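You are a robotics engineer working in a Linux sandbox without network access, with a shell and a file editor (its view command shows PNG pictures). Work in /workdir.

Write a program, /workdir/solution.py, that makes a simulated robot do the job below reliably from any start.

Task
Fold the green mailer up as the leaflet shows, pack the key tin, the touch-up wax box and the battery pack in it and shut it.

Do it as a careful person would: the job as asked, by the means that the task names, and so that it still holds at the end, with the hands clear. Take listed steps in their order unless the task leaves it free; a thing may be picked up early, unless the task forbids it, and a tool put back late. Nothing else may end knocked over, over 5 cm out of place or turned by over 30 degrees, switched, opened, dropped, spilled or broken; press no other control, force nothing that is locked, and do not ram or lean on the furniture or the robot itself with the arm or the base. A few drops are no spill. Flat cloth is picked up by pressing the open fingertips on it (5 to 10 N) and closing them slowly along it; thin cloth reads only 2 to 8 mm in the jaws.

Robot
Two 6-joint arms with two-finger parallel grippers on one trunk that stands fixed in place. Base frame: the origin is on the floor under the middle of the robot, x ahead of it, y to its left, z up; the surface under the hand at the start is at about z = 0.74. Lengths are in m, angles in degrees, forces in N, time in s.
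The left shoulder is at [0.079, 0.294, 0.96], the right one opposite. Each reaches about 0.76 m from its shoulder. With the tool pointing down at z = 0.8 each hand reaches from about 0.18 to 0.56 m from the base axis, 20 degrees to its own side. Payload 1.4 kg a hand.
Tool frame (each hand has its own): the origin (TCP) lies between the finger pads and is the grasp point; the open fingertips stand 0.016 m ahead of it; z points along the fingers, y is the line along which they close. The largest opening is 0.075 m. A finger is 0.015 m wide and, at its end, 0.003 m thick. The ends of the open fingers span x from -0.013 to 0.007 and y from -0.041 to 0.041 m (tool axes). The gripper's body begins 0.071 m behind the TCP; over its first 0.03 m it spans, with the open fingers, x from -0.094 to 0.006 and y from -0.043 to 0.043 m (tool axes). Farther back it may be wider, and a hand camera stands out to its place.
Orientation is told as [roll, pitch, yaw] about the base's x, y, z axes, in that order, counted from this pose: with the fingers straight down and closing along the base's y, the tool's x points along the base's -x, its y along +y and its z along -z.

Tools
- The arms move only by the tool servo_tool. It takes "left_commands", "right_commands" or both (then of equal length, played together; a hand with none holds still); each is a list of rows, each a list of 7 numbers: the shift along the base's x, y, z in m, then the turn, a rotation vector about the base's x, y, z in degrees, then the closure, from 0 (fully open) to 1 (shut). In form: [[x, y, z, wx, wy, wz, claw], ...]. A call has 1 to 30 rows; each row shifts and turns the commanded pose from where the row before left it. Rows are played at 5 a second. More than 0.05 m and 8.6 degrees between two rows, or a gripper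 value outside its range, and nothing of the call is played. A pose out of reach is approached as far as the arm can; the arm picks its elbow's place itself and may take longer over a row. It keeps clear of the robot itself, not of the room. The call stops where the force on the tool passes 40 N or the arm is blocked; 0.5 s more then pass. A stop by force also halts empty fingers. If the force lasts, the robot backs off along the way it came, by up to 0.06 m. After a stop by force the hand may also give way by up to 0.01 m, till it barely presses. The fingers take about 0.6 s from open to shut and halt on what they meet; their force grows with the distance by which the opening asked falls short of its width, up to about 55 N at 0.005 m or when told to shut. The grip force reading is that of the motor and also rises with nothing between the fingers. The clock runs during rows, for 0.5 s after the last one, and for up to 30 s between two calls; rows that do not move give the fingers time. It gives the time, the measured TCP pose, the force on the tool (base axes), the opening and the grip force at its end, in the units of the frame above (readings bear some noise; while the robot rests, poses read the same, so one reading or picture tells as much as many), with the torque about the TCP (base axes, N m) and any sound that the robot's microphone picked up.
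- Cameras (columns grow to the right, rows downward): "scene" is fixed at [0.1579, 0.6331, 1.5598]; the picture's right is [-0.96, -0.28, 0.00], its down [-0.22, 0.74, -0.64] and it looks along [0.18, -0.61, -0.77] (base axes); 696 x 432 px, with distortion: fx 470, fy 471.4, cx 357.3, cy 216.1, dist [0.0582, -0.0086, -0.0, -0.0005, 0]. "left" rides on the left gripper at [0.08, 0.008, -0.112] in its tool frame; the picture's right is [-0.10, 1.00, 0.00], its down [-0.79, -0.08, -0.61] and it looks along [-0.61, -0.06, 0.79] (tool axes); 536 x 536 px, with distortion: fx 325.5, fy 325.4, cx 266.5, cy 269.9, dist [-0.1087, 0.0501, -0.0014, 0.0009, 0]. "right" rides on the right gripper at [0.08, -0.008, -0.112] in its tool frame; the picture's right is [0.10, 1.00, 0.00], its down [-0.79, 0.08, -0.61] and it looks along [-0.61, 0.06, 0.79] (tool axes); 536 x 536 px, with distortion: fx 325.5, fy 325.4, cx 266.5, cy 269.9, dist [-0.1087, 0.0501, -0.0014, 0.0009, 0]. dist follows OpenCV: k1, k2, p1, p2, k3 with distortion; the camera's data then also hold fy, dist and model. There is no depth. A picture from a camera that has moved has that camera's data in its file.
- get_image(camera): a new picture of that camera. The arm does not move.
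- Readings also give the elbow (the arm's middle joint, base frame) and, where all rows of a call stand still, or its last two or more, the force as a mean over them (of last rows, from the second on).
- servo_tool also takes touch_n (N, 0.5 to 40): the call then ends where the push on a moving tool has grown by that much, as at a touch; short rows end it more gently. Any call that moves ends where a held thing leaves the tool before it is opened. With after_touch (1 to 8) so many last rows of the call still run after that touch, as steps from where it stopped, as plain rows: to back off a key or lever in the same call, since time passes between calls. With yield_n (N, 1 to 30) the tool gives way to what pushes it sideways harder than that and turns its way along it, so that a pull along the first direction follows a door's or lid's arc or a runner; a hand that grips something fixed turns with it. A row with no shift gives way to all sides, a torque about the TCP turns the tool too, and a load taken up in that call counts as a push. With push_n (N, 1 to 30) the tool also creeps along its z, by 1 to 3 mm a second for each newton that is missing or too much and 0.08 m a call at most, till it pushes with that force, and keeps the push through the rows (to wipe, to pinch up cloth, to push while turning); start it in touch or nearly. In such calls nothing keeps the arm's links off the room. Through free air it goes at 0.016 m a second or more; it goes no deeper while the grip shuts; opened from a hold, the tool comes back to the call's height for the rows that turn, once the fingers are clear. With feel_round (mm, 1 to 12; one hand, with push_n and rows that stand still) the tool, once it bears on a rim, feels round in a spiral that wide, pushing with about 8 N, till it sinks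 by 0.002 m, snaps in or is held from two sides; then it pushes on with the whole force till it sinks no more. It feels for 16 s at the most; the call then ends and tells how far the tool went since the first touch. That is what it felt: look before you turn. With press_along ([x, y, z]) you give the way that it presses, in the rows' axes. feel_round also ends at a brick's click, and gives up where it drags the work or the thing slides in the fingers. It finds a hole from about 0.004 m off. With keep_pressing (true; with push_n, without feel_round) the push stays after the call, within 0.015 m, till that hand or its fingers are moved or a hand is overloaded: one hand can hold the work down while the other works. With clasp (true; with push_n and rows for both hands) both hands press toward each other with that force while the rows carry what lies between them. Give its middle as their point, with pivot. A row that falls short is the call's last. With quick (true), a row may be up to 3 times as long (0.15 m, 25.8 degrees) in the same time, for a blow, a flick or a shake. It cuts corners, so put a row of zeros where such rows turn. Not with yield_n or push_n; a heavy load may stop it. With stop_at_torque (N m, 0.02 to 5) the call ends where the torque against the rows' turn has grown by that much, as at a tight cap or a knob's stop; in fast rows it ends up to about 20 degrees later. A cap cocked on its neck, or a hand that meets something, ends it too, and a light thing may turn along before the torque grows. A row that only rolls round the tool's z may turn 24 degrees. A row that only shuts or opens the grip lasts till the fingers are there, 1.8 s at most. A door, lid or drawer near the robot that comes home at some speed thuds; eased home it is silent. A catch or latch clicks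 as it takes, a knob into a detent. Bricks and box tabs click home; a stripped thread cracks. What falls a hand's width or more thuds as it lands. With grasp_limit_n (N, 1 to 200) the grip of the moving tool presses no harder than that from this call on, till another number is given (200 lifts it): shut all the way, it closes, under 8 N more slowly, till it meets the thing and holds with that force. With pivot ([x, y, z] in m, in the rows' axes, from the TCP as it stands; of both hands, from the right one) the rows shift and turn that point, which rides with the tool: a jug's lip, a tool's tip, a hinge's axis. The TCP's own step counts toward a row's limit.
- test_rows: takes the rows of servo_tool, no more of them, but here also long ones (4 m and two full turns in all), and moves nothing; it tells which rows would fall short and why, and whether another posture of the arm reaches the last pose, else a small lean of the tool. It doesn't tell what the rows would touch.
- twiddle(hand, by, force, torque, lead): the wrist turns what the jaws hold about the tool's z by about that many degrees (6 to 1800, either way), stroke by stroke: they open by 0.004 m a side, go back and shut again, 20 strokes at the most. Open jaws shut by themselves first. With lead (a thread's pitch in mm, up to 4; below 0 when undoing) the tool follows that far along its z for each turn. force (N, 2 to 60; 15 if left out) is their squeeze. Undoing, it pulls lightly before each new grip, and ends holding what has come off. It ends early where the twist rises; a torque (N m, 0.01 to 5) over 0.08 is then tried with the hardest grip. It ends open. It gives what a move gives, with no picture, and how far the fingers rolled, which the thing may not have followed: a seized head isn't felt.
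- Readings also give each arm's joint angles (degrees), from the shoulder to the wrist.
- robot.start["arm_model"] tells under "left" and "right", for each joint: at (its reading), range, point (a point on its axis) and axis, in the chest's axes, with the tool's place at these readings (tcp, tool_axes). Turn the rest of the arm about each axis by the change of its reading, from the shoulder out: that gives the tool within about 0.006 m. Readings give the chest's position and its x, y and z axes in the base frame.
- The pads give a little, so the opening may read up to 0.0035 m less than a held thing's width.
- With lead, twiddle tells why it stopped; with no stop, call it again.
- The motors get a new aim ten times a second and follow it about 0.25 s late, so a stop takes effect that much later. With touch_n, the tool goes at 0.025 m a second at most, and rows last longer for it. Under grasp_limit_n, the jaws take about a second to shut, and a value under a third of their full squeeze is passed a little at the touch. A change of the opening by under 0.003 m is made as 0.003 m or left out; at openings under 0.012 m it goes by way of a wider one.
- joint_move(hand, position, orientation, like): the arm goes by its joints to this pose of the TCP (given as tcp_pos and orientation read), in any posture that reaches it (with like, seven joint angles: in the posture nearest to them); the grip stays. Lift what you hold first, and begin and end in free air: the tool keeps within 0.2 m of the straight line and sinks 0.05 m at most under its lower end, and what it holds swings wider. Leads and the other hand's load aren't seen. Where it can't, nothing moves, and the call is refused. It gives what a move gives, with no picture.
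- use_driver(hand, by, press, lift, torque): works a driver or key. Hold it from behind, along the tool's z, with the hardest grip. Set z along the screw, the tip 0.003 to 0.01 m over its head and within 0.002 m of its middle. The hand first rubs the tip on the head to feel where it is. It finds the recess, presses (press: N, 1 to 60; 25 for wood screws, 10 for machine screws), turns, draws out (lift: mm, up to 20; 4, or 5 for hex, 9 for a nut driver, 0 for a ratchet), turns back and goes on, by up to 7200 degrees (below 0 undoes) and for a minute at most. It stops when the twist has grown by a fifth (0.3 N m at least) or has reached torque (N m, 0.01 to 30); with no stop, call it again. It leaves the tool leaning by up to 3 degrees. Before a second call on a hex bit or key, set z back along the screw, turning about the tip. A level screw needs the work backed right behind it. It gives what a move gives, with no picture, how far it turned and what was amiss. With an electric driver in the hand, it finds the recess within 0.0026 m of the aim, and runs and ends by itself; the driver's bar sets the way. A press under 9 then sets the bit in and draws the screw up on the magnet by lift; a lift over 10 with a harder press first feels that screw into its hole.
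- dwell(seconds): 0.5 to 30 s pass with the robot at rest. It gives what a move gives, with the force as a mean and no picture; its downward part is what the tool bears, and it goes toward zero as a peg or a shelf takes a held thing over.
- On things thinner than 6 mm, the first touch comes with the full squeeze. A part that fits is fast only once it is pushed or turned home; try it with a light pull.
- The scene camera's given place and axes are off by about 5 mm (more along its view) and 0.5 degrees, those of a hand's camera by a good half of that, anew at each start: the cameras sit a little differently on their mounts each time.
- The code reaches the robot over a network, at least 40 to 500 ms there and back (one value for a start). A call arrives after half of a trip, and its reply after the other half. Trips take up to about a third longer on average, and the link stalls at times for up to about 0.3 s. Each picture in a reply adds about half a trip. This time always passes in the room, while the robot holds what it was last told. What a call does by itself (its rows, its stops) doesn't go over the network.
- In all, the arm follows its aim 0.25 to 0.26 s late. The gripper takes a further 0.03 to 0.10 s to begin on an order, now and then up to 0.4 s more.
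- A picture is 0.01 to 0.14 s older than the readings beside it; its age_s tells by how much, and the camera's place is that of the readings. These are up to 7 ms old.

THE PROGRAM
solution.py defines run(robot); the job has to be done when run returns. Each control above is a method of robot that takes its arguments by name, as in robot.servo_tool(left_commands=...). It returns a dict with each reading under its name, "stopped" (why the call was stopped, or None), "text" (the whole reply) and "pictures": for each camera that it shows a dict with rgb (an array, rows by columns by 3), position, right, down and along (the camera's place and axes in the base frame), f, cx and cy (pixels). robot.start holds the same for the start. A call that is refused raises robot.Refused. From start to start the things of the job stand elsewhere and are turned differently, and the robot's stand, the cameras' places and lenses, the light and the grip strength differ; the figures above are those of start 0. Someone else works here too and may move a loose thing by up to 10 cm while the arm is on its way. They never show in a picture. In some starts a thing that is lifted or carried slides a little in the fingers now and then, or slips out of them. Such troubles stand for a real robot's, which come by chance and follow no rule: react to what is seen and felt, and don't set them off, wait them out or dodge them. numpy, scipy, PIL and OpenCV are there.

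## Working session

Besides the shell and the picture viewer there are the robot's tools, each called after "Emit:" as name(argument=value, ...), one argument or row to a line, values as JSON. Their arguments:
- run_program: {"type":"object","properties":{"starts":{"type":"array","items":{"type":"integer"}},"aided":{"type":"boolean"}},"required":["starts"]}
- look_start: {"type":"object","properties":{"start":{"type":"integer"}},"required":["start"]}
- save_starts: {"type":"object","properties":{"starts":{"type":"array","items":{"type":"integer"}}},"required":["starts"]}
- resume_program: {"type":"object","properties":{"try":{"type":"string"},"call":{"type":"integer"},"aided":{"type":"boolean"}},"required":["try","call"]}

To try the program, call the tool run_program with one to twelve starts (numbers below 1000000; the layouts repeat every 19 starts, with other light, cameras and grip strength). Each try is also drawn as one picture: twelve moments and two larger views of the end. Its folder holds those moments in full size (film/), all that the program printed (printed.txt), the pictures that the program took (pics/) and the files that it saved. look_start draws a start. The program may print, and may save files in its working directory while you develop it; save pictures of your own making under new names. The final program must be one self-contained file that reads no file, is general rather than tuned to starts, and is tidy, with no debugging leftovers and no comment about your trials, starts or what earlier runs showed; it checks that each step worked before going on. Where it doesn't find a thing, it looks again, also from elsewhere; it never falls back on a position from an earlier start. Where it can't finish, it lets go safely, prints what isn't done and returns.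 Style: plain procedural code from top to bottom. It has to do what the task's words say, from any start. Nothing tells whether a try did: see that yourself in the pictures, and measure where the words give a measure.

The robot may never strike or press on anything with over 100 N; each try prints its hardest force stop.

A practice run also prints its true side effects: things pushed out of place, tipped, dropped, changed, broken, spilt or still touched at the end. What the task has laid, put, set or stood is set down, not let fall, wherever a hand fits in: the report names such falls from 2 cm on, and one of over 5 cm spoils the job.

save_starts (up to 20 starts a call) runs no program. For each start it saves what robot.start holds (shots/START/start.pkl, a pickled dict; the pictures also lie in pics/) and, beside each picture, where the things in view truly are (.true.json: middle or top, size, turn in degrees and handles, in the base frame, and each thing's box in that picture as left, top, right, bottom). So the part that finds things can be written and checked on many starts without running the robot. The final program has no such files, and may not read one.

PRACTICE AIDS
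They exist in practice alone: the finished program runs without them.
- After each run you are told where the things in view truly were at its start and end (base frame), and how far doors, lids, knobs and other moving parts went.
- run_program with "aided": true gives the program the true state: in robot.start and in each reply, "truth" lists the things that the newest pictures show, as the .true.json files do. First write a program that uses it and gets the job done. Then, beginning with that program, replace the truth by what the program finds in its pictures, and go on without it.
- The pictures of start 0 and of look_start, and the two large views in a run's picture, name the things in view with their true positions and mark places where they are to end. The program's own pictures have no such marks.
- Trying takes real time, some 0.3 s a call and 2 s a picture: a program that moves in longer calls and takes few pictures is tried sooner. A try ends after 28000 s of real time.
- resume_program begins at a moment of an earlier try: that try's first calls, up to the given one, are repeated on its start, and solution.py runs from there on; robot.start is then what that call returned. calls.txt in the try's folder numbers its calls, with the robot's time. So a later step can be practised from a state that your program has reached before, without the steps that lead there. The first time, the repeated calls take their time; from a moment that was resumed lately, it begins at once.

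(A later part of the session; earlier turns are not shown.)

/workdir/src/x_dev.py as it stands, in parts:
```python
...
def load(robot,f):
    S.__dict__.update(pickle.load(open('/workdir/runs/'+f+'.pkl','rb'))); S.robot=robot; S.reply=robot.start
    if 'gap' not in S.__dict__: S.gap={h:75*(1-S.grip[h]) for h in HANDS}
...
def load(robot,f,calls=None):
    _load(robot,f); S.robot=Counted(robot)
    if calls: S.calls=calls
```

```bash
cd /workdir/src; cat c_vision.py e_find.py x_dev.py
```

```text
# ---------------------------------------------------------------- seeing the mailer

def read_pose(reply, h):
    R = Rotation.from_euler("xyz", reply[h + "_orientation"], degrees=True).as_matrix() @ DOWN
    return np.array(reply[h + "_tcp_pos"]) * 1000, R


def make_shot(reply, name):
    """A picture with its camera's data, its green parts and the arms' readings."""
    data = reply["pictures"][name]
    rgb = cv2.GaussianBlur(data["rgb"].astype(np.float32), (0, 0), 0.8)
    excess = rgb[..., 1] - rgb[..., 0]
    green = np.clip((excess / (rgb[..., 1] + rgb[..., 0] + 8) - 0.02) / 0.09, 0, 1) * (rgb[..., 1] > 0.97 * rgb[..., 2])
    shot = SimpleNamespace(
        name=name, rgb=rgb, excess=excess, green=green.astype(np.float32), lens=data,
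        place=np.array(data["position"]) * 1000, axes=np.array([data["right"], data["down"], data["along"]]).T,
        q={h: arm_angles(h, *read_pose(S.reply, h))[0] for h in HANDS},
        gap={h: S.reply[h + "_finger_gap"] * 1000 for h in HANDS})
    if name in HANDS:
        keep = sag_kept(name, shot.q[name])
        i = SAG[name]
        S.x[i] *= keep
        S.cov[i, :] *= keep
        S.cov[:, i] *= keep
        S.cov[i, i] += (1 - keep ** 2) * SAG_SPREAD ** 2 + 0.08 ** 2
        S.seen_at[name] = shot.q[name]
    return shot


def take(name):
    return make_shot(S.robot.get_image(camera=name), name)


def sag_kept(h, q):
    return np.exp(-np.linalg.norm((q - S.seen_at[h]) * [1, 1, 1, 1, 1, 0.5]) / 70)


def joint_error(h, q, x=None):
    x = S.x if x is None else x
    return x[OFFSET[h]] + x[SAG[h]] * sag_kept(h, q)


def twists(points, axes):
    return np.hstack([np.cross(points, axes), axes]) * RAD


def camera_of(shot, x):
    """The camera's true place and axes, and how each unknown moves it (as a twist)."""
    place, axes, moves = shot.place, shot.axes, np.zeros((len(x), 6))
    if shot.name in HANDS:
        h, q = shot.name, shot.q[shot.name]
        p0, R0 = arm_pose(h, q)
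        p1, R1, points, joint_axes = arm_chain(h, q + joint_error(h, q, x))
        place, axes = p1 + R1 @ R0.T @ (place - p0), R1 @ R0.T @ axes
        moves[OFFSET[h]] = twists(points, joint_axes)
        moves[SAG[h]] = moves[OFFSET[h]] * sag_kept(h, q)
    i = MOUNT[shot.name]
    place = place + axes @ x[i[3:]]
    moves[i[:3]], moves[i[3:], :3] = twists(place, axes.T), axes.T
    return place, axes @ turn(x[i[:3]]), moves


def project(shot, camera, points):
    local = (points - camera[0]) @ camera[1]
    u, v = (local[..., k] / np.maximum(local[..., 2], 1) for k in (0, 1))
    k1, k2, p1, p2, k3 = shot.lens["dist"]
    r2 = np.minimum(u * u + v * v, 2.0)
    scale = 1 + r2 * (k1 + r2 * (k2 + r2 * k3))
    return np.stack([shot.lens["f"] * (u * scale + 2 * p1 * u * v + p2 * (r2 + 2 * u * u)) + shot.lens["cx"],
                     shot.lens["fy"] * (v * scale + 2 * p2 * u * v + p1 * (r2 + 2 * v * v)) + shot.lens["cy"]], -1)


def sample(image, pixels):
    pixels = np.clip(pixels, -9, 9999).astype(np.float32)
    flat = pixels.reshape(len(pixels), -1, 2)
    return cv2.remap(image, flat[..., 0], flat[..., 1], cv2.INTER_LINEAR).reshape(pixels.shape[:-1] + image.shape[2:])


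def clear_view(shot):
    """1 where neither arm covers the picture."""
    camera = camera_of(shot, S.x)
    mask = np.ones(shot.green.shape, np.uint8)
    for h in HANDS:
        parts = arm_parts(h, shot.q[h] + joint_error(h, shot.q[h]), shot.gap[h])
        for part in parts[:4] if h == shot.name else parts:
            part = part[(part - camera[0]) @ camera[1][:, 2] > 25]
            if len(part) > 2:
                cv2.fillConvexPoly(mask, cv2.convexHull(np.clip(project(shot, camera, part), -3e3, 3e3).astype(np.int32)), 0)
    return cv2.erode(mask, np.ones((11, 11), np.uint8), borderValue=0).astype(np.float32)


def visible_edges(shot, x, panels):
    """The outline marks of these panels that the camera should see: pixel, outward direction, panel, and how
    each unknown shifts them along that direction."""
    camera = camera_of(shot, x)
    frames = list(panel_frames(x).values())
    origins, axes = np.array([f[0] for f in frames]), np.array([f[1] for f in frames])
    folded = np.r_[True, x[3:19] > 40]
    use = np.flatnonzero(panels[MARK_PANEL] & folded[MARK_HINGE])
    panel, R = MARK_PANEL[use], axes[MARK_PANEL[use]]
    points = origins[panel] + np.einsum("nij,nj->ni", R[:, :, :2], MARK_AT[use])
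    out = np.einsum("nij,nj->ni", R[:, :, :2], MARK_OUT[use])
    rays = camera[0] - points
    facing = (rays * R[:, :, 2]).sum(1) / np.linalg.norm(rays, axis=1)
    points = points + HALF_CARD * np.sign(facing)[:, None] * R[:, :, 2]
    pixels = project(shot, camera, points)
    good = (np.abs(facing) > 0.2) & (-rays @ camera[1][:, 2] > 40) & ((MARK_HINGE[use] == 0) | (facing < 0))
    if good.any():
        good &= sample(shot.clear, pixels) > 0.9
    for i, outline in enumerate(OUTLINES):
        a, b = (points - origins[i]) @ axes[i], (camera[0] - origins[i]) @ axes[i]
        share = a[:, 2] / (a[:, 2] - b[2] + 1e-9)
        hit = (a + (b - a) * share[:, None])[:, :2]
        good &= ~((share > 0) & (share < 1) & (panel != i) & inside(hit, outline, -1.5))
    points, pixels, out, panel, normal = points[good], pixels[good], out[good], panel[good], R[good, :, 2]
    slopes = np.stack([project(shot, camera, points + 0.1 * e) - pixels for e in np.eye(3)], -1) * 10
    across = np.einsum("nij,nj->ni", slopes, np.cross(normal, out))[:, ::-1] * [1, -1]
    across *= (np.sign(np.einsum("ni,nij,nj->n", across, slopes, out)) / (np.linalg.norm(across, axis=1) + 1e-9))[:, None]
    g = np.einsum("ni,nij->nj", across, slopes)
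    lines = np.hstack([g, np.cross(points, g)])
    J = -lines @ camera[2].T
    J[:, :2] = g[:, :2]
    J[:, 2] = lines @ twists(origins[:1], axes[:1, :, 2])[0]
    for i, name in enumerate(NAMES[1:], 1):
        _, point, axis, _ = PANELS[name]
        hinge = twists(origins[i] + axes[i] @ vec(*point, 0), axes[i] @ vec(*axis, 0))
        J[:, ANGLE[name]] = lines @ hinge * CARRIES[i, panel]
    return pixels, across, panel, J


def edge_profile(shot, pixels, across, reach):
    """How much the picture looks like green ending, at each whole pixel from -reach to reach across the edges."""
    path = pixels[:, None] + across[:, None] * np.arange(-reach - 3, reach + 4)[:, None]
    green, excess, clear = sample(shot.green, path), sample(shot.excess, path), sample(shot.clear, path)
    drop = np.minimum(green[:, :-6], green[:, 1:-5]) - np.minimum(green[:, 4:-2], green[:, 5:-1])
    return np.maximum(drop, 0) * clear[:, 3:-3], excess[:, 2:-4] - excess[:, 4:-2]


def search_edges(shot, panels):
    """The best start for a fit among all estimates that the present uncertainty allows."""
    pixels, across, _, J = visible_edges(shot, S.x, panels)
    if len(J) < 8:
        return S.x
    values, vectors = np.linalg.eigh(S.cov)
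    root = vectors * np.sqrt(np.maximum(values, 0))
    _, sizes, ways = np.linalg.svd(J @ root, full_matrices=False)
    root = root @ ways[:max(1, (sizes > 0.15 * np.sqrt(len(J))).sum())].T
    shifts = J @ root
    width = np.median(np.linalg.norm(shifts, axis=1))
    reach = int(np.clip(3 * np.linalg.norm(shifts, axis=1).max(), 6, 90))
    profile = edge_profile(shot, pixels, across, reach)[0]
    tries, rng = np.zeros((1, root.shape[1])), np.random.default_rng(0)
    for spread in (1.2, 0.6, 0.35, 0.2, 0.12, 0.07, 0.04):
        blur = max(1.0, 0.35 * spread * width)
        score = np.minimum(ndimage.gaussian_filter1d(profile, blur, axis=1) * max(1, 0.6 * blur), 1)
        score[:, [0, -1]] = 0
        tries = np.vstack([tries, tries[rng.integers(len(tries), size=1500)] + rng.normal(0, spread, (1500, root.shape[1]))])
        at = np.clip(np.rint(tries @ shifts.T).astype(int) + reach, 0, 2 * reach)
        total = score[np.arange(len(J)), at].sum(1) - 0.8 * (tries ** 2).sum(1)
        tries = tries[np.argsort(-total)[:25]]
    return S.x + root @ tries[0]


def fit_edges(shot, panels):
    """Fits the estimate to the edges of these panels. Gives it with its covariance, and how many marks of each
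    panel were found and were to be seen."""
    x, prior = search_edges(shot, panels), np.linalg.inv(S.cov + 1e-9 * np.eye(len(S.x)))
    for reach in (9, 6, 4, 3):
        pixels, across, panel, J = visible_edges(shot, x, panels)
        if len(J) < 8:
            return S.x, S.cov, np.zeros(len(NAMES)), np.zeros(len(NAMES))
        profile, slope = edge_profile(shot, pixels, across, reach)
        rows, steps = np.arange(len(J)), np.arange(-reach, reach + 1)
        k = np.clip((slope * (profile > 0.45) * np.exp(-0.7 * (steps / reach) ** 2)).argmax(1), 1, 2 * reach - 1)
        before, peak, after = slope[rows, k - 1], slope[rows, k], slope[rows, k + 1]
        found = (profile[rows, k] > 0.45) & (peak >= np.maximum(before, after)) & (peak > 2)
        miss = steps[k] + (after - before) / (2 * np.maximum(2 * peak - before - after, 1e-3)) * found
        step = np.zeros(len(x))
        for _ in range(4):
            weight = found / (1 + ((miss - J @ step) / (0.35 * reach)) ** 2) / 1.6 ** 2
            information = prior + J.T @ (J * weight[:, None])
            step = np.linalg.solve(information, J.T @ (weight * miss) - prior @ (x - S.x))
        x = x + step
    found &= np.abs(miss - J @ step) < 1.8
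    return x, np.linalg.inv(information), np.bincount(panel, found, len(NAMES)), np.bincount(panel, None, len(NAMES))


def scan_hinge(shot, name, low, high, panels):
    """The angle of a hinge at which the picture shows most of the edges that it carries."""
    x, scores = S.x.copy(), []
    values = np.arange(low, high + 0.1, 1.5)
    for x[ANGLE[name]] in values:
        pixels, across, _, _ = visible_edges(shot, x, panels & CARRIES[NAMES.index(name)])
        scores.append((edge_profile(shot, pixels, across, 2)[0].max(1) - 0.15).sum() if len(pixels) else 0)
    return values[np.argmax(scores)], max(scores)


def fit_all(shot, unsure):
    sure = ~CARRIES[[NAMES.index(name) for name in unsure]].any(0)
    if unsure:
        before = S.x.copy()
        S.x = fit_edges(shot, sure)[0].copy()
        for k, (name, (low, high)) in enumerate(unsure.items()):
            later = CARRIES[[NAMES.index(n) for n in list(unsure)[k + 1:]]].any(0)
            value, score = scan_hinge(shot, name, low, high, ~later)
            if score > 4:
                before[ANGLE[name]] = value
            expect(name, before[ANGLE[name]], 3 if score > 4 else (high - low) / 4)
        S.x = before
    return fit_edges(shot, np.ones(len(NAMES), bool))


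def track(shot, unsure=None):
    """Brings the estimate up to date with a picture, also where the mailer has moved more than it should have.
    unsure gives hinges with the ranges to search them in. Tells how many marks of each panel were found and
    how many were to be seen."""
    shot.clear = clear_view(shot)
    x, cov, fits = S.x, S.cov, []
    for shift, yaw in ((0, 0), (10, 3), (30, 8)):
        S.x, S.cov = x.copy(), cov.copy()
        may_have_moved(shift, yaw)
        fit = fit_all(shot, unsure or {})
        fits.append((fit[2].sum() * 0.88 ** len(fits) - 4 * len(fits), fit))
        if shift and max(f[2].sum() / (f[3].sum() + 9) for _, f in fits) > 0.5:
            break
    S.x, S.cov, found, shown = max(fits, key=lambda entry: entry[0])[1]
    return dict(zip(NAMES, found)), dict(zip(NAMES, shown))


def look(name, unsure=None):
    return track(take(name), unsure)


def correct(J, miss, spread):
    gain = S.cov @ J.T @ np.linalg.inv(J @ S.cov @ J.T + np.eye(len(miss)) * spread ** 2)
    S.x, S.cov = S.x + gain @ miss, S.cov - gain @ J @ S.cov


# ---------------------------------------------------------------- finding the mailer and the hands

MAP_X, MAP_Y = np.arange(-100, 950, 4.0), np.arange(-650, 650, 4.0)


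def table_map(shot, image, height=3.0):
    """A picture as seen from straight above, with the mask of what it covers."""
    camera = camera_of(shot, S.x)
    grid = np.stack([*np.meshgrid(MAP_X, MAP_Y, indexing="ij"), np.full((len(MAP_X), len(MAP_Y)), TABLE + height)], -1)
    rays = grid - camera[0]
    pixels = project(shot, camera, grid)
    ahead = rays @ camera[1][:, 2] > 0.6 * np.linalg.norm(rays, axis=-1)
    return sample(image, pixels), sample(clear_view(shot), pixels) * ahead


def match_blank(shots):
    """The place of the flat blank that agrees best with the green in these pictures, and the share that agrees."""
    maps = [table_map(shot, shot.green) for shot in shots]
    cover = sum(seen for _, seen in maps)
    evidence = (sum((2 * green - 1) * seen for green, seen in maps) / np.maximum(cover, 1)).astype(np.float32)
    best = (-1, None)
    for yaw in np.arange(-180, 180, 3.0):
        shape = np.zeros((161, 161), np.uint8)
        for outline in OUTLINES:
            cv2.fillConvexPoly(shape, np.rint((outline @ rz(yaw)[:2, :2].T / 4 + 80)[:, ::-1]).astype(np.int32), 1)
        kernel = 1.5 * shape.astype(np.float32) - 0.5 * cv2.dilate(shape, np.ones((11, 11), np.uint8))
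        score = cv2.filter2D(evidence, -1, kernel, borderType=cv2.BORDER_CONSTANT) / np.abs(kernel).sum()
        i, j = np.unravel_index(score.argmax(), score.shape)
        if score[i, j] > best[0]:
            best = score[i, j], vec(MAP_X[i], MAP_Y[j], yaw)
    return best[1], best[0]


def side_view(h, x):
    return vec(x, 230 * SIDE[h], 930), sided(h, rz(-80) @ rx(0) @ DOWN)


def find_blank():
    rest(*HANDS)
    shots = [take("scene")]
    place, share = match_blank(shots)
    for h in HANDS:
        if share < 0.65:
            swing(h, side_view(h, 380))
            shots.append(take(h))
            rest(h)
            place, share = match_blank(shots)
    if share < 0.4:
        raise Trouble("the flat mailer was not found")
    S.x[PLACE] = place
    track(shots[0])


def find_fingertips(shot):
    """Corrects the camera's place on its mount from where the open fingertips show against the green card."""
    h = shot.name
    p, R = arm_pose(h, shot.q[h] + joint_error(h, shot.q[h]))
    camera, rows, misses = camera_of(shot, S.x), [], []
    for s in (1, -1):
        tip = p + R @ [6, s * (shot.gap[h] / 2 + 2), 16]
        pixel = project(shot, camera, tip)
        along = unit(pixel - project(shot, camera, tip - R @ [0, 5 * s * 0.3, 5]))
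        a, b = np.meshgrid(np.arange(-26, 18, 0.25), np.arange(-22, 22, 0.25), indexing="ij")
        window = pixel + a[..., None] * along + b[..., None] * vec(along[1], -along[0])
        excess = sample(shot.excess, window)
        card = np.median(excess[-20:])
        labels = ndimage.label(excess < (card + np.percentile(excess[:40], 10)) / 2)[0]
        finger = labels == np.argmax(np.bincount(labels[0], minlength=2)[1:]) + 1
        if np.median(sample(shot.green, window)[-20:]) < 0.8 or not finger.any() or a[finger].max() > 16:
            return False
        seen = window[finger & (a > a[finger].max() - 2)].mean(0)
        slopes = np.stack([project(shot, camera, tip + 0.1 * e) - pixel for e in np.eye(3)], -1) * 10
        J = np.zeros((2, len(S.x)))
        J[:, MOUNT[h]] = -np.hstack([slopes, np.cross(tip, slopes)]) @ camera[2][MOUNT[h]].T
        rows.append(J)
        misses.append(seen - pixel)
    correct(np.vstack(rows), np.concatenate(misses), 0.7)
    return True


def learn_arm(h):
    """Looks at the flat blank from several postures, which shows the errors of the arm's readings."""
    s = SIDE[h]
    middle = vec(np.clip(S.x[0], 300, 390), S.x[1], TABLE)
    for shift, R in (((20, 80, 170), rz(-30) @ ry(-5)), ((0, 80, 120), rz(-80) @ ry(-5)),
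                     ((30, 60, 130), rz(-50) @ ry(5) @ rx(-20)), ((10, 60, 100), rz(-50) @ ry(-20) @ rx(15)),
                     ((40, 30, 100), rz(10))):
        swing(h, leaned(h, (middle + vec(*shift) * [1, s, 1], sided(h, R @ DOWN))), OPENING)
        look(h)
    for x in (0, 15, 30):
        swing(h, leaned(h, (vec(np.clip(S.x[0], 285, 420) + x, S.x[1], TABLE + 60), sided(h, rz(-20) @ ry(-8) @ DOWN))))
        shot = take(h)
        found = find_fingertips(shot)
        track(shot)
        if found:
            break
    rest(h)


# ---------------------------------------------------------------- development only
import pickle, os
np.set_printoptions(precision=2,suppress=True,linewidth=190)
TN={'front wall':'front','back wall':'back','lid':'lid','tuck flap':'flap'}
for a in HANDS:
    for k,v in {'front ear':'front ear','back ear':'back ear','outer wall':'outer','wall top':'top','inner wall':'inner','lid wing':'wing'}.items(): TN[a+' '+k]=a+' '+v
def short(n): return n if ' ' not in n else n[0].upper()+''.join(w[0] for w in n.split()[1:]) if 'ear' in n else n[0].upper()+n.split()[1][:3]
def overlay(shot,scale=1):
    im=(255*(np.clip(shot.rgb,0,255)/255)**.75*(.6+.4*shot.clear[...,None])).astype(np.uint8)
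    im=cv2.resize(im,None,fx=scale,fy=scale)
    px,ac,pan,J=visible_edges(shot,S.x,np.ones(len(NAMES),bool))
    if len(px):
        ok=edge_profile(shot,px,ac,1)[0].max(1)>.45
        for p,o in zip(px,ok): cv2.circle(im,tuple(np.rint((p+.5)*scale-.5).astype(int)),1,(255,255,0) if o else (255,0,0),-1)
    return im if shot.name=='scene' else im[::-1,::-1][int(100*scale):]
def save(n): pickle.dump({k:v for k,v in S.__dict__.items() if k not in('robot',)},open(n+'.pkl','wb'))
def load(robot,f):
    S.__dict__.update(pickle.load(open('/workdir/runs/'+f+'.pkl','rb'))); S.robot=robot; S.reply=robot.start
    if 'gap' not in S.__dict__: S.gap={h:75*(1-S.grip[h]) for h in HANDS}
DEV=SimpleNamespace(log=[],n=0,truth={},quiet=False,pics=True,cheat=False,last={})
_make,_track,_play=make_shot,track,play
def make_shot(reply,name):
    DEV.truth={t['name']:t for t in reply.get('truth',[])}; DEV.reply=reply
    return _make(reply,name)
def track(shot,unsure=None):
    x0=S.x.copy(); c0=S.cov.copy(); h=shot.name
    tip=lambda: tip_place(h) if h in HANDS else S.x[:3].copy()
    a=tip(); f,s=_track(shot,unsure); DEV.n+=1
    T={TN[n[13:]]:t['now'] for n,t in DEV.truth.items() if n[13:] in TN and 'now' in t}; m=DEV.truth.get('green mailer')
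    txt=' '.join(f"{short(n)}={angle(n):.0f}"+(f"/{T[n]:.0f}" if n in T and abs(T[n]-angle(n))>1.5 else '') for n in NAMES[1:] if n in T and (abs(T[n]-x0[ANGLE[n]])>2.5 or abs(angle(n)-x0[ANGLE[n]])>2.5 or n in(unsure or{})) or n not in T and n in (unsure or {}))
    if not DEV.quiet: print(f" #{DEV.n} {h[0]} t{S.reply['time']:.0f} {sum(f.values()):.0f}/{sum(s.values()):.0f} d{np.round(tip()-a,1)} box{np.round(S.x[:3],0)}"+(f" T[{m['centre'][0]*1000:.0f} {m['centre'][1]*1000:.0f} {m['yaw']+90:.0f}]"+(f" tilt{m['tilt']}" if m['tilt'] else '') if m else ''),txt)
    if DEV.cheat:
        for n,v in T.items(): expect(n,v,1.5)
    if DEV.pics:
        cv2.imwrite(f'o{DEV.n:03d}.jpg',overlay(shot)[...,::-1])
        pickle.dump((x0,c0,dict(S.seen_at),{k:v for k,v in S.reply.items() if k!='pictures'},shot.lens,h,unsure,DEV.truth),open(f'o{DEV.n:03d}.pkl','wb'))
    return f,s
def play(paths,**o):
    ok=_play(paths,**o); r=S.reply
    if ok and DEV.pics: DEV.log.append((dict(S.aim),{k:v for k,v in r.items() if k not in('pictures','truth','text')})); pickle.dump(DEV.log,open('log.pkl','wb'))
    extra={k:v for k,v in r.items() if k not in S.robot.start and k not in('truth',) and 'allow a turn' not in k and 'mean force' not in k and 'so far' not in k and 'stopped in' not in k}
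    if not ok or extra: print(' !!',r['time'],str(r['stopped'])[:70],str(extra)[:160])
    return ok
def say(h,tip=TIP,tag=''):
    p,R=S.aim[h]; q=arm_angles(h,p,R)[0]; p,R=arm_pose(h,q+joint_error(h,q)); o,A=mailer_frame()
    print(f"  {tag} {h[0]} t{S.reply['time']:.0f} aim{np.round(A.T@(p+R@tip-o),1)} at{np.round(tip_place(h,tip),1)} F{np.round(A.T@S.reply[h+'_contact_force'],0)} gap{S.reply[h+'_finger_gap']*1000:.1f}")
def peek(*cams,tag=''):
    T={}
    for c in cams: T.update({t['name']:t for t in S.robot.get_image(camera=c).get('truth',[])})
    m=T.get('green mailer',{})
    if DEV.cheat and tag=='set':
        for n,t in T.items():
            if n[13:] in TN and 'now' in t: expect(TN[n[13:]],t['now'],1.5)
    now={short(TN[n[13:]]):t['now'] for n,t in sorted(T.items()) if n[13:] in TN and 'now' in t}
    if m: now.update(x=m['centre'][0]*1000,y=m['centre'][1]*1000,yaw=m['yaw']+90,tilt=m['tilt'])
    new={k:v for k,v in now.items() if abs(v-DEV.last.get(k,0))>1.5}; DEV.last.update(new)
    print('  TRUE',tag,' '.join(f"{k}={v:.0f}" for k,v in new.items()))
_save=save
def save(n): _save(n); print('SAVED',n,S.calls)
class Counted:
    def __init__(s,r): s.r=r; s.start=r.start; s.Refused=r.Refused
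    def __getattr__(s,k):
        def f(**a): S.calls+=1; return getattr(s.r,k)(**a)
        return f
_begin,_load=begin,load
def begin(robot): _begin(robot); S.robot=Counted(robot); S.calls=0
def load(robot,f,calls=None):
    _load(robot,f); S.robot=Counted(robot)
    if calls: S.calls=calls
```

```bash
cd /workdir/src; cat dry.py dry_hooks.py e6.py e7.py e8.py e5.py e4.py e3.py geo.py t7.py; cat ../dev/ov.py; ls ../runs | tail -5; ls ../shots | head -30
```

```text
"""kinematic dry run of solution.py with clearance log.  dry.py START [-c] [-v]"""
import sys,pickle,json,os,runpy,io,contextlib,traceback,numpy as np
from scipy.spatial import cKDTree,ConvexHull
from scipy.spatial.transform import Rotation
def main(n,coll,verbose):
    os.makedirs('/tmp/dry',exist_ok=True); os.chdir('/tmp/dry')
    g=runpy.run_path('/workdir/solution.py')['run'].__globals__; S=g['S']; H=g['HANDS']; g['DEV'].pics=False; g['DEV'].dry=True
    st=pickle.load(open(f'/workdir/shots/{n}/start.pkl','rb')); T={}
    for c in ['scene','left','right']:
        for t in json.load(open(f'/workdir/shots/{n}/pics/000_{c}.true.json'))['things']: T[t['name']]=t
    g['DEV'].T=T; m=T['green mailer']; log={}; snaps={}
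    def bx(x,y,z,d=9):
        G=np.stack(np.meshgrid(*[np.linspace(a,b,max(2,int(abs(b-a)/d)+1)) for a,b in (x,y,z)],indexing='ij'),-1)
        k=np.ones(G.shape[:3],bool); k[1:-1,1:-1,1:-1]=False; return G[k]
    def local(h,gap):
        out={}
        for s,nm in((1,'f+'),(-1,'f-')):
            P=[]
            for z in np.r_[np.arange(16,-20,-3.),np.arange(-20,-72,-5.)]:
                x0=np.interp(-z,[-16,40,66],[-6,-50,-94]); t=np.interp(-z,[-16,0,45,66],[2.5,6,22,22])
                for x in np.linspace(x0,6,max(3,int((6-x0)/7))): P+=[(x,s*gap/2,z),(x,s*(gap/2+t*np.interp(x,[-94,-20],[.5,1])),z)]
            out[nm]=np.array(P)
        a=np.radians(np.arange(0,360,20)); s=g['SIDE'][h]
        out['body']=np.vstack([bx((-94,6),(-45,45),(-101,-71))]+[np.c_[-44+31*np.cos(a),31*np.sin(a),a*0+z] for z in range(-105,-200,-12)])
        out['cam']=np.vstack([bx((76,102),(-13+8*s,13+8*s),(-134,-108)),bx((-14,80),(-6,6),(-130,-118))])
        return out
    cache={}
    def cloud(h,p,R,gap):
        k=(h,round(gap/2)); cache.setdefault(k,None)
        if cache[k] is None: cache[k]=local(h,2*k[1])
        C={a:b@R.T+p for a,b in cache[k].items()}; q=g['arm_angles'](h,p,R)[0]; _,_,P,ax=g['arm_chain'](h,q); w=p-R@[44,0,166.3]; tb=g['tube']
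        C['wrist']=np.vstack([tb(w-30*g['SIDE'][h]*ax[4],w+90*g['SIDE'][h]*ax[4],30),tb(w,P[3],34)]); C['fore']=np.vstack([tb(P[3],(P[2]+P[3])/2,38),tb(P[2],(P[2]+P[3])/2,40)]); return C
    def pd(P,V):
        E=np.roll(V,-1,0)-V; d=P[:,None,:2]-V
        t=np.clip((d*E).sum(-1)/(E*E).sum(-1),0,1); e=np.linalg.norm(d-t[...,None]*E,axis=-1).min(1)
        z=np.abs(P[:,2])-1.4
        return np.where(g['inside'](P[:,:2],V),z,np.hypot(e,np.maximum(z,0)))
    def where():
        fs=[f for f in traceback.extract_stack() if f.filename.endswith('solution.py') and f.name not in('f','play','_play','glide','swing','set_gap','run','<dictcomp>','slide','hop','press','hold')] or [f for f in traceback.extract_stack() if f.name=='run']
        return '>'.join(f.name for f in fs[:-1][-1:])+'>'+fs[-1].name+'['+fs[-1].line[:34]+']'
    class F:
        start=dict(st,truth=list(T.values())); t=0; calls=0; Refused=KeyboardInterrupt
        pose={h:g['read_pose'](st,h) for h in H}; gap={h:75. for h in H}
        def rep(s):
            r={k:v for k,v in st.items() if k!='pictures'}; r['time']=round(s.t,1); s.calls+=1; r['stopped']=None
            for h in H:
                p,R=s.pose[h]; low=min((p+R@[x,y*s.gap[h]/2,16])[2] for x in(-6,6) for y in(-1,1))
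                r[h+'_tcp_pos']=list((p+[0,0,max(0,741.5-low)])/1000); r[h+'_orientation']=list(Rotation.from_matrix(R@g['DOWN']).as_euler('xyz',degrees=True)); r[h+'_finger_gap']=s.gap[h]/1000; r[h+'_contact_force']=[0,0,20*(low<747.5)]
            return r
        def servo_tool(s,**k):
            rows={h:np.array(k[h+'_commands']) for h in H if h+'_commands' in k}; tag=where(); L=log.setdefault(tag,{})
            for i in range(len(next(iter(rows.values())))):
                s.t+=.2
                for h,a in rows.items():
                    assert len(a)<=30 and np.linalg.norm(a[i,:3])<.05 and np.linalg.norm(a[i,3:6])<8.6
                    p,R=s.pose[h]; s.pose[h]=p+a[i,:3]*1000,g['turn'](a[i,3:6])@R; s.gap[h]=75*(1-a[i,6])
                    sp=g['arm_angles'](h,*s.pose[h])[1]
                    if sp<4: L[h[0]+' range']=min(L.get(h[0]+' range',99),sp)
                if not coll: continue
                C={h:cloud(h,*s.pose[h],s.gap[h]) for h in H}; x=S.x.copy()
                for h in H:
                    near=[(np.linalg.norm(p-s.pose[h][0]),k) for k,(hh,p,a) in enumerate(g['DEV'].marks) if hh==h]
                    if near and min(near)[0]<10:
                        for nm,v in g['DEV'].marks[min(near)[1]][2].items(): x[g['ANGLE'][nm]]=v
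                Fr=g['panel_frames'](x)
                def put(k,d,lim):
                    if d<lim:
                        if d<L.get(k,99)-.5: snaps[tag+' '+k]=(C,Fr)
                        L[k]=min(L.get(k,99),d)
                d,j=cKDTree(np.vstack(list(C['left'].values()))).query(np.vstack(list(C['right'].values())),distance_upper_bound=40); i2=d.argmin()
                if d[i2]<32:
                    nm=lambda h,i:np.repeat(list(C[h]),[len(v) for v in C[h].values()])[i]
                    put(f"l.{nm('left',j[i2])}~r.{nm('right',i2)}",d[i2],32)
                for h in rows:
                    for k2,P in C[h].items():
                        put(f'{h[0]}.{k2}/plate',np.hypot(np.maximum(P[:,0]-165,0),np.maximum(np.maximum(P[:,2]-845,800-P[:,2]),0)).min(),16)
                        if k2[0]!='f' or k2=='fore': put(f'{h[0]}.{k2}/table',P[:,2].min()-740,22)
                        if coll>1 or k2 not in('f+','f-'):
                            for nm,V in zip(g['NAMES'],g['OUTLINES']):
                                t,R=Fr[nm]; Q=(P-t)@R; Q=Q[np.abs(Q[:,2])<12]
                                if len(Q): put(f'{h[0]}.{k2}/{g["short"](nm)}',pd(Q,V).min(),8 if k2 not in('f+','f-') else 3)
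            s.t+=.7; return s.rep()
        def dwell(s,seconds): s.t+=seconds; return s.rep()
        def get_image(s,camera): return {'pictures':{camera:st['pictures'][camera]},'time':s.t}
    g['DEV'].quiet=True
    def track(shot,unsure=None):
        for k,(a,b) in (unsure or {}).items(): S.x[g['ANGLE'][k]]=(a+b)/2
        return {k:50 for k in g['NAMES']},{k:55 for k in g['NAMES']}
    g['track']=track; g['match_blank']=lambda s:(np.array([m['centre'][0]*1000,m['centre'][1]*1000,m['yaw']+90]),1); g['find_fingertips']=lambda s:True; g['peek']=lambda *a,**k:None
    ld=g['load']
    def load(robot,f,*a):
        ld(robot,f,*a); F.pose=dict(S.aim); F.gap=dict(S.gap); S.x[19:]=0; S.reply=robot.rep()
    g['load']=load
    if os.path.exists('/workdir/src/dry_hooks.py'): exec(open('/workdir/src/dry_hooks.py').read(),g)
    f=F(); buf=io.StringIO()
    try:
        with contextlib.redirect_stdout(buf): g['run'](f)
        print(n,'dry ok',round(f.t),f.calls)
    except Exception as e:
        tb=traceback.extract_tb(e.__traceback__); print(n,repr(e),[(x.name,x.lineno) for x in tb if x.filename.endswith('solution.py')],tb[-1].line[:100])
    if verbose: print(buf.getvalue())
    else: print(''.join(l+'\n' for l in buf.getvalue().splitlines() if 'ot done' in l),end='')
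    for tag,L in log.items():
        if L: print('  ',tag,' '.join(f'{k}:{v:.0f}' for k,v in L.items()))
    want=[x[2:] for x in sys.argv if x.startswith('-p')]
    if want:
        import cv2,re; rows=[]
        for w in want:
            k=[k for k in snaps if re.search(w,k)][0]; C,Fr=snaps[k]; o,A=g['mailer_frame'](); views=[]
            for ax,c in (((1,0),(0,-10)),((0,2),(-10,140)),((1,2),(0,140))):
                im=np.full((330,480,3),255,np.uint8); sg=-1 if ax[0]==1 else 1
                px=lambda P:np.rint(np.c_[240+sg*(((P-o)@A)[:,ax[0]]-c[0]),165-(((P-o)@A)[:,ax[1]]-c[1])]).astype(np.int32)
                for nm,V in zip(g['NAMES'],g['OUTLINES']): cv2.polylines(im,[px(Fr[nm][0]+V@Fr[nm][1][:,:2].T)],True,(0,150,0),1)
                for h in H:
                    for part,P in C[h].items():
                        for Q in ([P] if part not in('body','wrist') else [P[:-144],P[-144:]] if part=='body' else [P[:60],P[60:]]): cv2.polylines(im,[cv2.convexHull(px(Q))],True,(200,0,0) if h=='left' else (0,0,200),1)
                cv2.putText(im,k[-40:] if not views else 'XYZ'[ax[0]]+'XYZ'[ax[1]],(3,12),0,.45,(0,0,0)); views.append(im)
            rows.append(np.hstack(views))
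        cv2.imwrite('/workdir/v/a.png',np.vstack(rows))
a=sys.argv[1:]
for n in (range(19) if a[0]=='all' else map(int,a[0].split(','))): main(n,2 if '-f' in a else '-c' in a,'-v' in a)
import sys as _sys
DEV.marks=[]
def pushing(h,point,R,force,tip=TIP):
    p=at(point,R,tip); L=_sys._getframe(1).f_locals; L2=_sys._getframe(2).f_locals; fn=_sys._getframe(1).f_code.co_qualname.split('.')[0]
    ang={'sweep_lid':lambda:{'back':L['a']},'fold_front':lambda:{'front':L['a']},'fold_ears':lambda:{L2['ear']:L['e']}}.get(fn)
    if 'angles' in L and isinstance(L['angles'],dict): DEV.marks.append((h,p[0],dict(L['angles'])))
    elif ang and np.linalg.norm(force)>0: DEV.marks.append((h,p[0],ang()))
    return p
def run(robot):
    load(robot,'042_start3/f',95); expect('back',77,2); expect('lid',1,2)
    h='right'; o='left'; DEV.cheat=True; DEV.quiet=True
    fold_front(o,153); rest(*HANDS); peek('scene',tag='set'); look('scene'); save('g')
    if angle('front')<70 or abs(S.x[0]-365)>30: return
    for h in HANDS:
        hold(OTHER[h],spot(h,0,-40,0),upright(OTHER[h],27,10)); fold_ears(h); back_out(OTHER[h]); rest(*HANDS); peek('scene',tag='set'); look('scene'); save(h)
    roll_side('right')
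def run(robot):
    load(robot,'037_start3/right',143); DEV.cheat=True
    expect('back',60,2); expect('front',73,2)
    roll_side('right')
_glide=glide
def run(robot):
    global glide
    load(robot,'043_start3/g',108); DEV.cheat=True; DEV.quiet=True
    def stepwise(h,poses,step=30.0,**o):
        for i,p in enumerate(poses):
            ok=_glide(h,[p],step,**o)
            if i%2==0 or not ok: say(h); peek(h)
            if not ok: print(S.reply['stopped']); raise Trouble('x')
        raise Trouble('x')
    for h in HANDS[:1]:
        hold(OTHER[h],spot(h,0,-40,0),upright(OTHER[h],27,10))
        glide=stepwise
        try: fold_ears(h)
        except Trouble: pass
def run(robot):
    load(robot,'026_start3/b',68)
    h='right'; o='left'
    raise_lid(o); rest(o); save('c')
    look('scene')
    take_handle(h); say(h); peek(h)
    move_by_handle(h,vec(390,0,0))
    may_have_moved(4,2); look('scene'); save('c2')
    sweep_back(o,158,h); rest(o); drop_handle(h); rest(h); look('scene'); save('d')
def run(robot):
    load(robot,'020_start3/cal')
    h='right'; o='left'
    raise_handle(h)
    take_handle(h); say(h); peek(h)
    back_out(o); rest(o)
    move_by_handle(h,vec(300,0,3)); drop_handle(h)
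    save('a')
    raise_wing(o); save('b')
    raise_lid(o); rest(o); save('c')
def test_pry(h,hinge,out,length,R,finger,tipx,pre,top,gap=40.0,tag='',step=4):
    tip, out = pad(finger, gap) + [tipx, 0, 0], vec(*out, 0)
    hinge = vec(*hinge, 0)
    swing(h, at(hinge + out * (length + 7) + [0, 0, 30], R, tip), gap)
    slide(h, [hinge + out * (length + 7) + [0, 0, 10]], R, tip)
    may_have_moved(1.5, 0.5)
    look(h,{'left wing':(0,30)})
    asked,level = touch_down(h, hinge + out * (length + 3), R, tip, 2)
    slide(h, [hinge + out * (length - 8) + [0, 0, asked]]+[hinge + out * (length - 8-(pre-8)*k/6) + [0, 0, asked+(level-1.5-asked)*k/6] for k in range(1,7)], R, tip, 4)
    say(h, tip, tag+' level %.1f' % level)
    slide(h, [hinge + out * (length * np.cos(a * RAD) - pre) + [0, 0, level - 1 + length * np.sin(a * RAD)] for a in np.arange(2,top+1,step)], R, tip, 30)
    say(h, tip); peek(h)
    p=tip_place(h,tip)
    slide(h, [p, hinge + out * (length + 12) + [0, 0, 12], hinge + out * (length + 12) + [0, 0, 30]], R, tip,8)
def run(robot):
    load(robot,'020_start3/cal'); DEV.quiet=True
    h='left'; o='right'
    hold(o,(185,-55),sided(o,ry(-25)@rx(-20)@DOWN),tip=CORNER,depth=9)
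    for k,(pitch,roll,pre) in enumerate(((25,7,28),(12,7,28),(0,25,28),(0,7,28))):
        test_pry(h,(190,87.2),(0,1),54,ry(-pitch)@rx(-roll)@DOWN,1,6 if pitch else 0,pre,22 if k<3 else 62,gap=60,tag=f'P{pitch} R{roll} pre{pre}')
import runpy,numpy as np,textwrap,re
from scipy.spatial import cKDTree
g=runpy.run_path('/workdir/solution.py')['run'].__globals__; globals().update({k:v for k,v in g.items() if not k.startswith('__')})
_s=open('/workdir/src/dry.py').read(); exec(textwrap.dedent(_s[_s.index('    def bx('):_s.index('    def where')]))
begin_estimate(); S.x[:3]=390,0,0
def setang(**k):
    for n,v in k.items(): S.x[ANGLE[n.replace('_',' ')]]=v
def clear(C,names,skip=()):
    Fr=panel_frames(S.x); P=np.vstack([v for k,v in C.items() if k not in skip]); best=99,None
    for nm in names:
        t,R=Fr[nm]; Q=(P-t)@R; Q=Q[np.abs(Q[:,2])<25]
        if len(Q): best=min(best,(pd(Q,OUTLINES[NAMES.index(nm)]).min(),nm))
    return best
def plate(C):
    P=np.vstack(list(C.values())); return np.hypot(np.maximum(P[:,0]-165,0),np.maximum(np.maximum(P[:,2]-845,800-P[:,2]),0)).min()
def table(C): return min(v[:,2].min() for k,v in C.items() if k not in('f+','f-'))-740
from geo import *
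h='right'; o='left'; out=[]
def sweeper(Y,back,aside):
    R,tip=across(o,back,aside),pad(-1,30); L=[]
    for a in (60,90,120,140,160):
        p=at(polar(o,-59,180-a,np.interp(a,(70,160),(53,47)),Y),R,tip); L.append(np.vstack(list(cloud(o,*p,30).values())))
    return cKDTree(np.vstack(L))
T=sweeper(45,20,33)
setang(back=86,right_inner=33,front=0)
for X,Y in((15,40),(20,40),(25,40),(20,55),(25,55),(30,55)):
  for yaw in range(-105,31,15):
    for back in range(5,41,5):
      for aside in range(0,41,10):
        R=sided(h,ry(-back)@rx(-aside)@rz(yaw)@DOWN); p=at(spot(h,X,Y,6),R); q,sp=arm_angles(h,*p)
        if sp<10: continue
        C=cloud(h,*p,0)
        if table(C)<14 or plate(C)<22: continue
        cb=clear(C,['back','lid','flap','right wing','right back ear','right inner'])
        if cb[0]<2: continue
        P=np.vstack(list(C.values())); Q=P-[390-59,0,741.4]; r=np.hypot(Q[:,0],Q[:,2]); a=np.degrees(np.arctan2(Q[:,2],-Q[:,0]))%360
        k=(np.abs(Q[:,1])<150)&(a<162); cf=r[k].min()-63
        dd=T.query(P,distance_upper_bound=60)[0].min()
        out.append((round(min(cf,cb[0],dd-22),1),X,Y,yaw,back,aside,'front',round(cf),cb[1],round(cb[0]),'arm',round(min(dd,60))))
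for x in sorted(out,key=lambda o:-o[0])[:14]: print(*x)
import sys,cv2,numpy as np,glob
run=glob.glob(f'/workdir/runs/{sys.argv[1]}*')[0]; ims=[]
H=int(sys.argv[3]) if len(sys.argv)>3 else 400
for k in sys.argv[2].split(','):
    if k[0]=='p':
        f=sorted(glob.glob(f'{run}/pics/*{int(k[1:]):03d}_*.png'))[0]; im=cv2.imread(f); im=(255*(im/255)**.75).astype(np.uint8)
        if 'scene' not in f: im=im[::-1,::-1][100:].copy()
    elif k[0]=='f': im=cv2.imread(sorted(glob.glob(f'{run}/film/*'))[int(k[1:])])
    else: im=cv2.imread(f'{run}/o{int(k):03d}.jpg')
    im=cv2.resize(im,(int(im.shape[1]*H/im.shape[0]),H),interpolation=cv2.INTER_AREA); cv2.putText(im,k,(4,16),0,.55,(0,255,255),2); ims.append(im)
C=int(sys.argv[4]) if len(sys.argv)>4 else 3
rows=[np.hstack(ims[i:i+C]) for i in range(0,len(ims),C)]; W=max(r.shape[1] for r in rows)
cv2.imwrite('/workdir/v/a.png',np.vstack([np.pad(r,((0,0),(0,W-r.shape[1]),(0,0))) for r in rows]))
040_start3
041_start3
042_start3
043_start3
044_start3
0
1
10
11
12
13
14
15
16
17
18
2
3
4
5
6
7
8
9
```

View /workdir/start0/pics/000_scene.png

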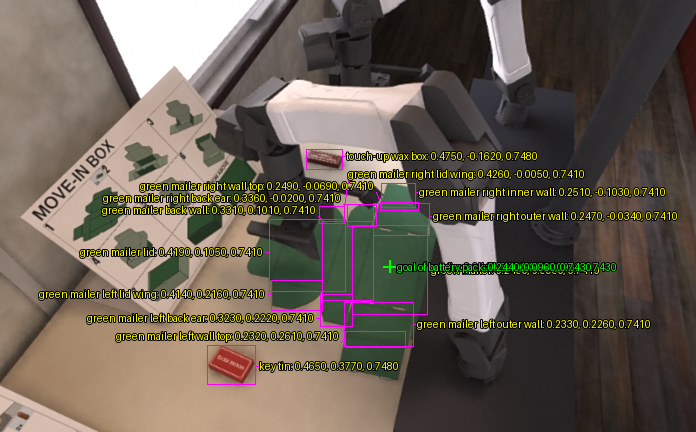

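```bash
cd /workdir; ls runs/044_start3 runs/044_start3/film; cat runs/044_start3/printed.txt | tail -30; ls runs/037_start3/pics | tail; python3 - <<'E'
import json
for t in json.load(open('/workdir/shots/3/pics/000_scene.true.json'))['things']: print({k:v for k,v in t.items() if k!='box'})
E
```

```text
runs/044_start3:
calls.txt
film
film.png
log.pkl
pics
printed.txt
solution.py

runs/044_start3/film:
00_161s.png
01_171s.png
02_171s.png
03_182s.png
04_182s.png
05_189s.png
06_189s.png
07_200s.png
08_200s.png
09_211s.png
10_211s.png
11_214s.png
   r t195 aim[-34.8 -66.2 -17.5] at[ -7.2 -46.7   0.3] F[-3. -3. 27.] gap0.0
   l t200 aim[-119.   151.5   34.8] at[-118.1  153.5   35.4] F[-1. -1.  3.] gap0.0
  TRUE  back=75 front=80 Lfe=-28 Rbe=-10 Rfe=-28 Rinn=33 x=367 y=18 yaw=5
   l t202 aim[-92.4 131.8  34.7] at[-91.9 131.   34. ] F[-3.  1.  1.] gap0.0
  TRUE  Lfe=-19
   l t205 aim[-73.6 139.5  35.1] at[-74.6 139.8  34.1] F[-4. -0.  0.] gap0.0
  TRUE  Lfe=0
   l t207 aim[-53.3 138.6  35.5] at[-56.2 138.8  33.7] F[-5.  1.  0.] gap0.0
  TRUE  front=88 Lbe=-10 Lfe=18
   l t209 aim[-35.4 129.4  36. ] at[-40.8 132.5  33.9] F[-4.  2.  1.] gap0.0
  TRUE  front=90 Lfe=40
   l t211 aim[-23.5 113.6  36.2] at[-27.6 117.1  33. ] F[-5.  6.  4.] gap0.0
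  TRUE  front=92 Lfe=68
 !! 213.6 stopped in row 1 (left hand): the force on the tool passed its limit a {}
   l t214 aim[-30.8 121.6  30.4] at[-30.8 121.6  30.4] F[0. 2. 2.] gap0.0
  TRUE  front=90 Lfe=67
stopped in row 1 (left hand): the force on the tool passed its limit at 44 N (the readings are from after the stop); the commanded pose is now the measured one
167_right.json
167_right.png
170_right.json
170_right.png
173_right.json
173_right.png
176_scene.json
176_scene.png
177_scene.json
177_scene.png
{'name': 'green mailer', 'centre': [0.325, -0.006, 0.741], 'size': [0.196, 0.118, 0.003], 'yaw': -79.0, 'tilt': 0, 'foot_top_z': [0.74, 0.743]}
{'name': 'key tin', 'centre': [0.537, 0.262, 0.748], 'size': [0.07, 0.042, 0.016], 'yaw': -125.0, 'tilt': 0, 'foot_top_z': [0.74, 0.756]}
{'name': 'green mailer inside', 'top': [0.329, -0.005, 0.743], 'size': [0.152, 0.091], 'yaw': -79.0}
{'name': 'touch-up wax box', 'centre': [0.478, -0.2, 0.748], 'size': [0.085, 0.032, 0.016], 'yaw': 99.0, 'tilt': 0, 'foot_top_z': [0.74, 0.756]}
{'name': 'battery pack', 'centre': [0.559, -0.153, 0.749], 'size': [0.052, 0.03, 0.018], 'yaw': -157.0, 'tilt': 0, 'foot_top_z': [0.74, 0.758]}
{'name': 'green mailer left back ear', 'centre': [0.39, 0.13, 0.741], 'handles': [[0.382, 0.15, 0.741]], 'moves': 'turns', 'axis': [0.98, 0.19, 0.0], 'pivot': [0.397, 0.105, 0.741], 'now': 0.0, 'shut_open': [90.0, 0.0]}
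{'name': 'green mailer left wall top', 'centre': [0.294, 0.156, 0.741], 'moves': 'turns', 'axis': [0.98, 0.19, 0.0], 'pivot': [0.295, 0.153, 0.741], 'now': 0.0, 'shut_open': [90.0, 0.0]}
{'name': 'green mailer left inner wall', 'centre': [0.287, 0.19, 0.741], 'handles': [[0.283, 0.213, 0.741]], 'moves': 'turns', 'axis': [0.98, 0.19, 0.0], 'pivot': [0.293, 0.159, 0.741], 'now': 0.0, 'shut_open': [90.0, 0.0]}
{'name': 'green mailer left outer wall', 'centre': [0.3, 0.122, 0.741], 'moves': 'turns', 'axis': [0.98, 0.19, 0.0], 'pivot': [0.306, 0.091, 0.741], 'now': -0.0, 'shut_open': [90.0, 0.0]}
{'name': 'green mailer left lid wing', 'centre': [0.481, 0.136, 0.741], 'handles': [[0.489, 0.161, 0.741]], 'moves': 'turns', 'axis': [0.98, 0.19, 0.0], 'pivot': [0.483, 0.113, 0.741], 'now': 0.0, 'shut_open': [90.0, 0.0]}
{'name': 'green mailer left front ear', 'centre': [0.215, 0.096, 0.741], 'handles': [[0.214, 0.118, 0.741]], 'moves': 'turns', 'axis': [0.98, 0.19, 0.0], 'pivot': [0.217, 0.07, 0.741], 'now': -0.0, 'shut_open': [90.0, 0.0]}
{'name': 'green mailer back wall', 'centre': [0.414, 0.011, 0.741], 'moves': 'turns', 'axis': [0.19, -0.98, 0.0], 'pivot': [0.383, 0.005, 0.741], 'now': -0.0, 'shut_open': [90.0, 0.0]}
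{'name': 'green mailer lid', 'centre': [0.501, 0.028, 0.741], 'moves': 'turns', 'axis': [0.19, -0.98, 0.0], 'pivot': [0.445, 0.017, 0.741], 'now': -0.0, 'shut_open': [90.0, 0.0]}
{'name': 'green mailer front wall', 'centre': [0.236, -0.023, 0.741], 'moves': 'turns', 'axis': [-0.19, 0.98, 0.0], 'pivot': [0.267, -0.017, 0.741], 'now': 0.0, 'shut_open': [90.0, 0.0]}
{'name': 'green mailer tuck flap', 'centre': [0.585, 0.044, 0.741], 'handles': [[0.605, 0.048, 0.741]], 'moves': 'turns', 'axis': [0.19, -0.98, 0.0], 'pivot': [0.557, 0.039, 0.741], 'now': -0.0, 'shut_open': [90.0, 0.0]}
{'name': 'green mailer right back ear', 'centre': [0.435, -0.108, 0.741], 'handles': [[0.435, -0.129, 0.741]], 'moves': 'turns', 'axis': [-0.98, -0.19, 0.0], 'pivot': [0.432, -0.082, 0.741], 'now': 0.0, 'shut_open': [90.0, 0.0]}
```

```bash
cd /workdir; ls v; ls runs/044_start3/pics; python3 dev/ov.py 044 f9,f11 420 2
```

```text
a.png
all.png
leaf.png
s0.png
140_scene.json
140_scene.png
147_left.json
147_left.png
150_left.json
150_left.png
153_left.json
153_left.png
156_left.json
156_left.png
159_left.json
159_left.png
163_left.json
163_left.png
166_left.json
166_left.png
```

View /workdir/v/a.png

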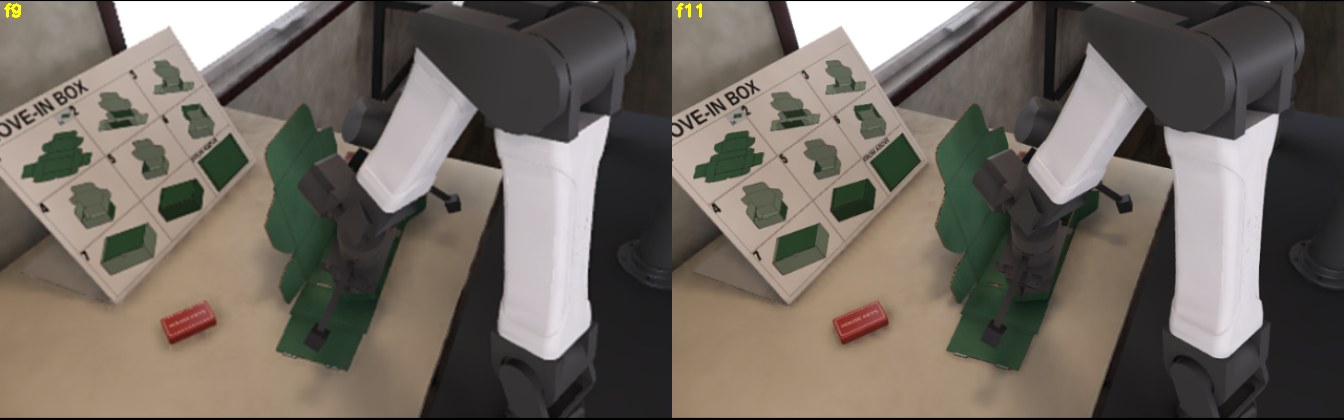

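```bash
cd /workdir; python3 dev/ov.py 044 p159,p163,p166 436 3
```

```text
(no output)
```

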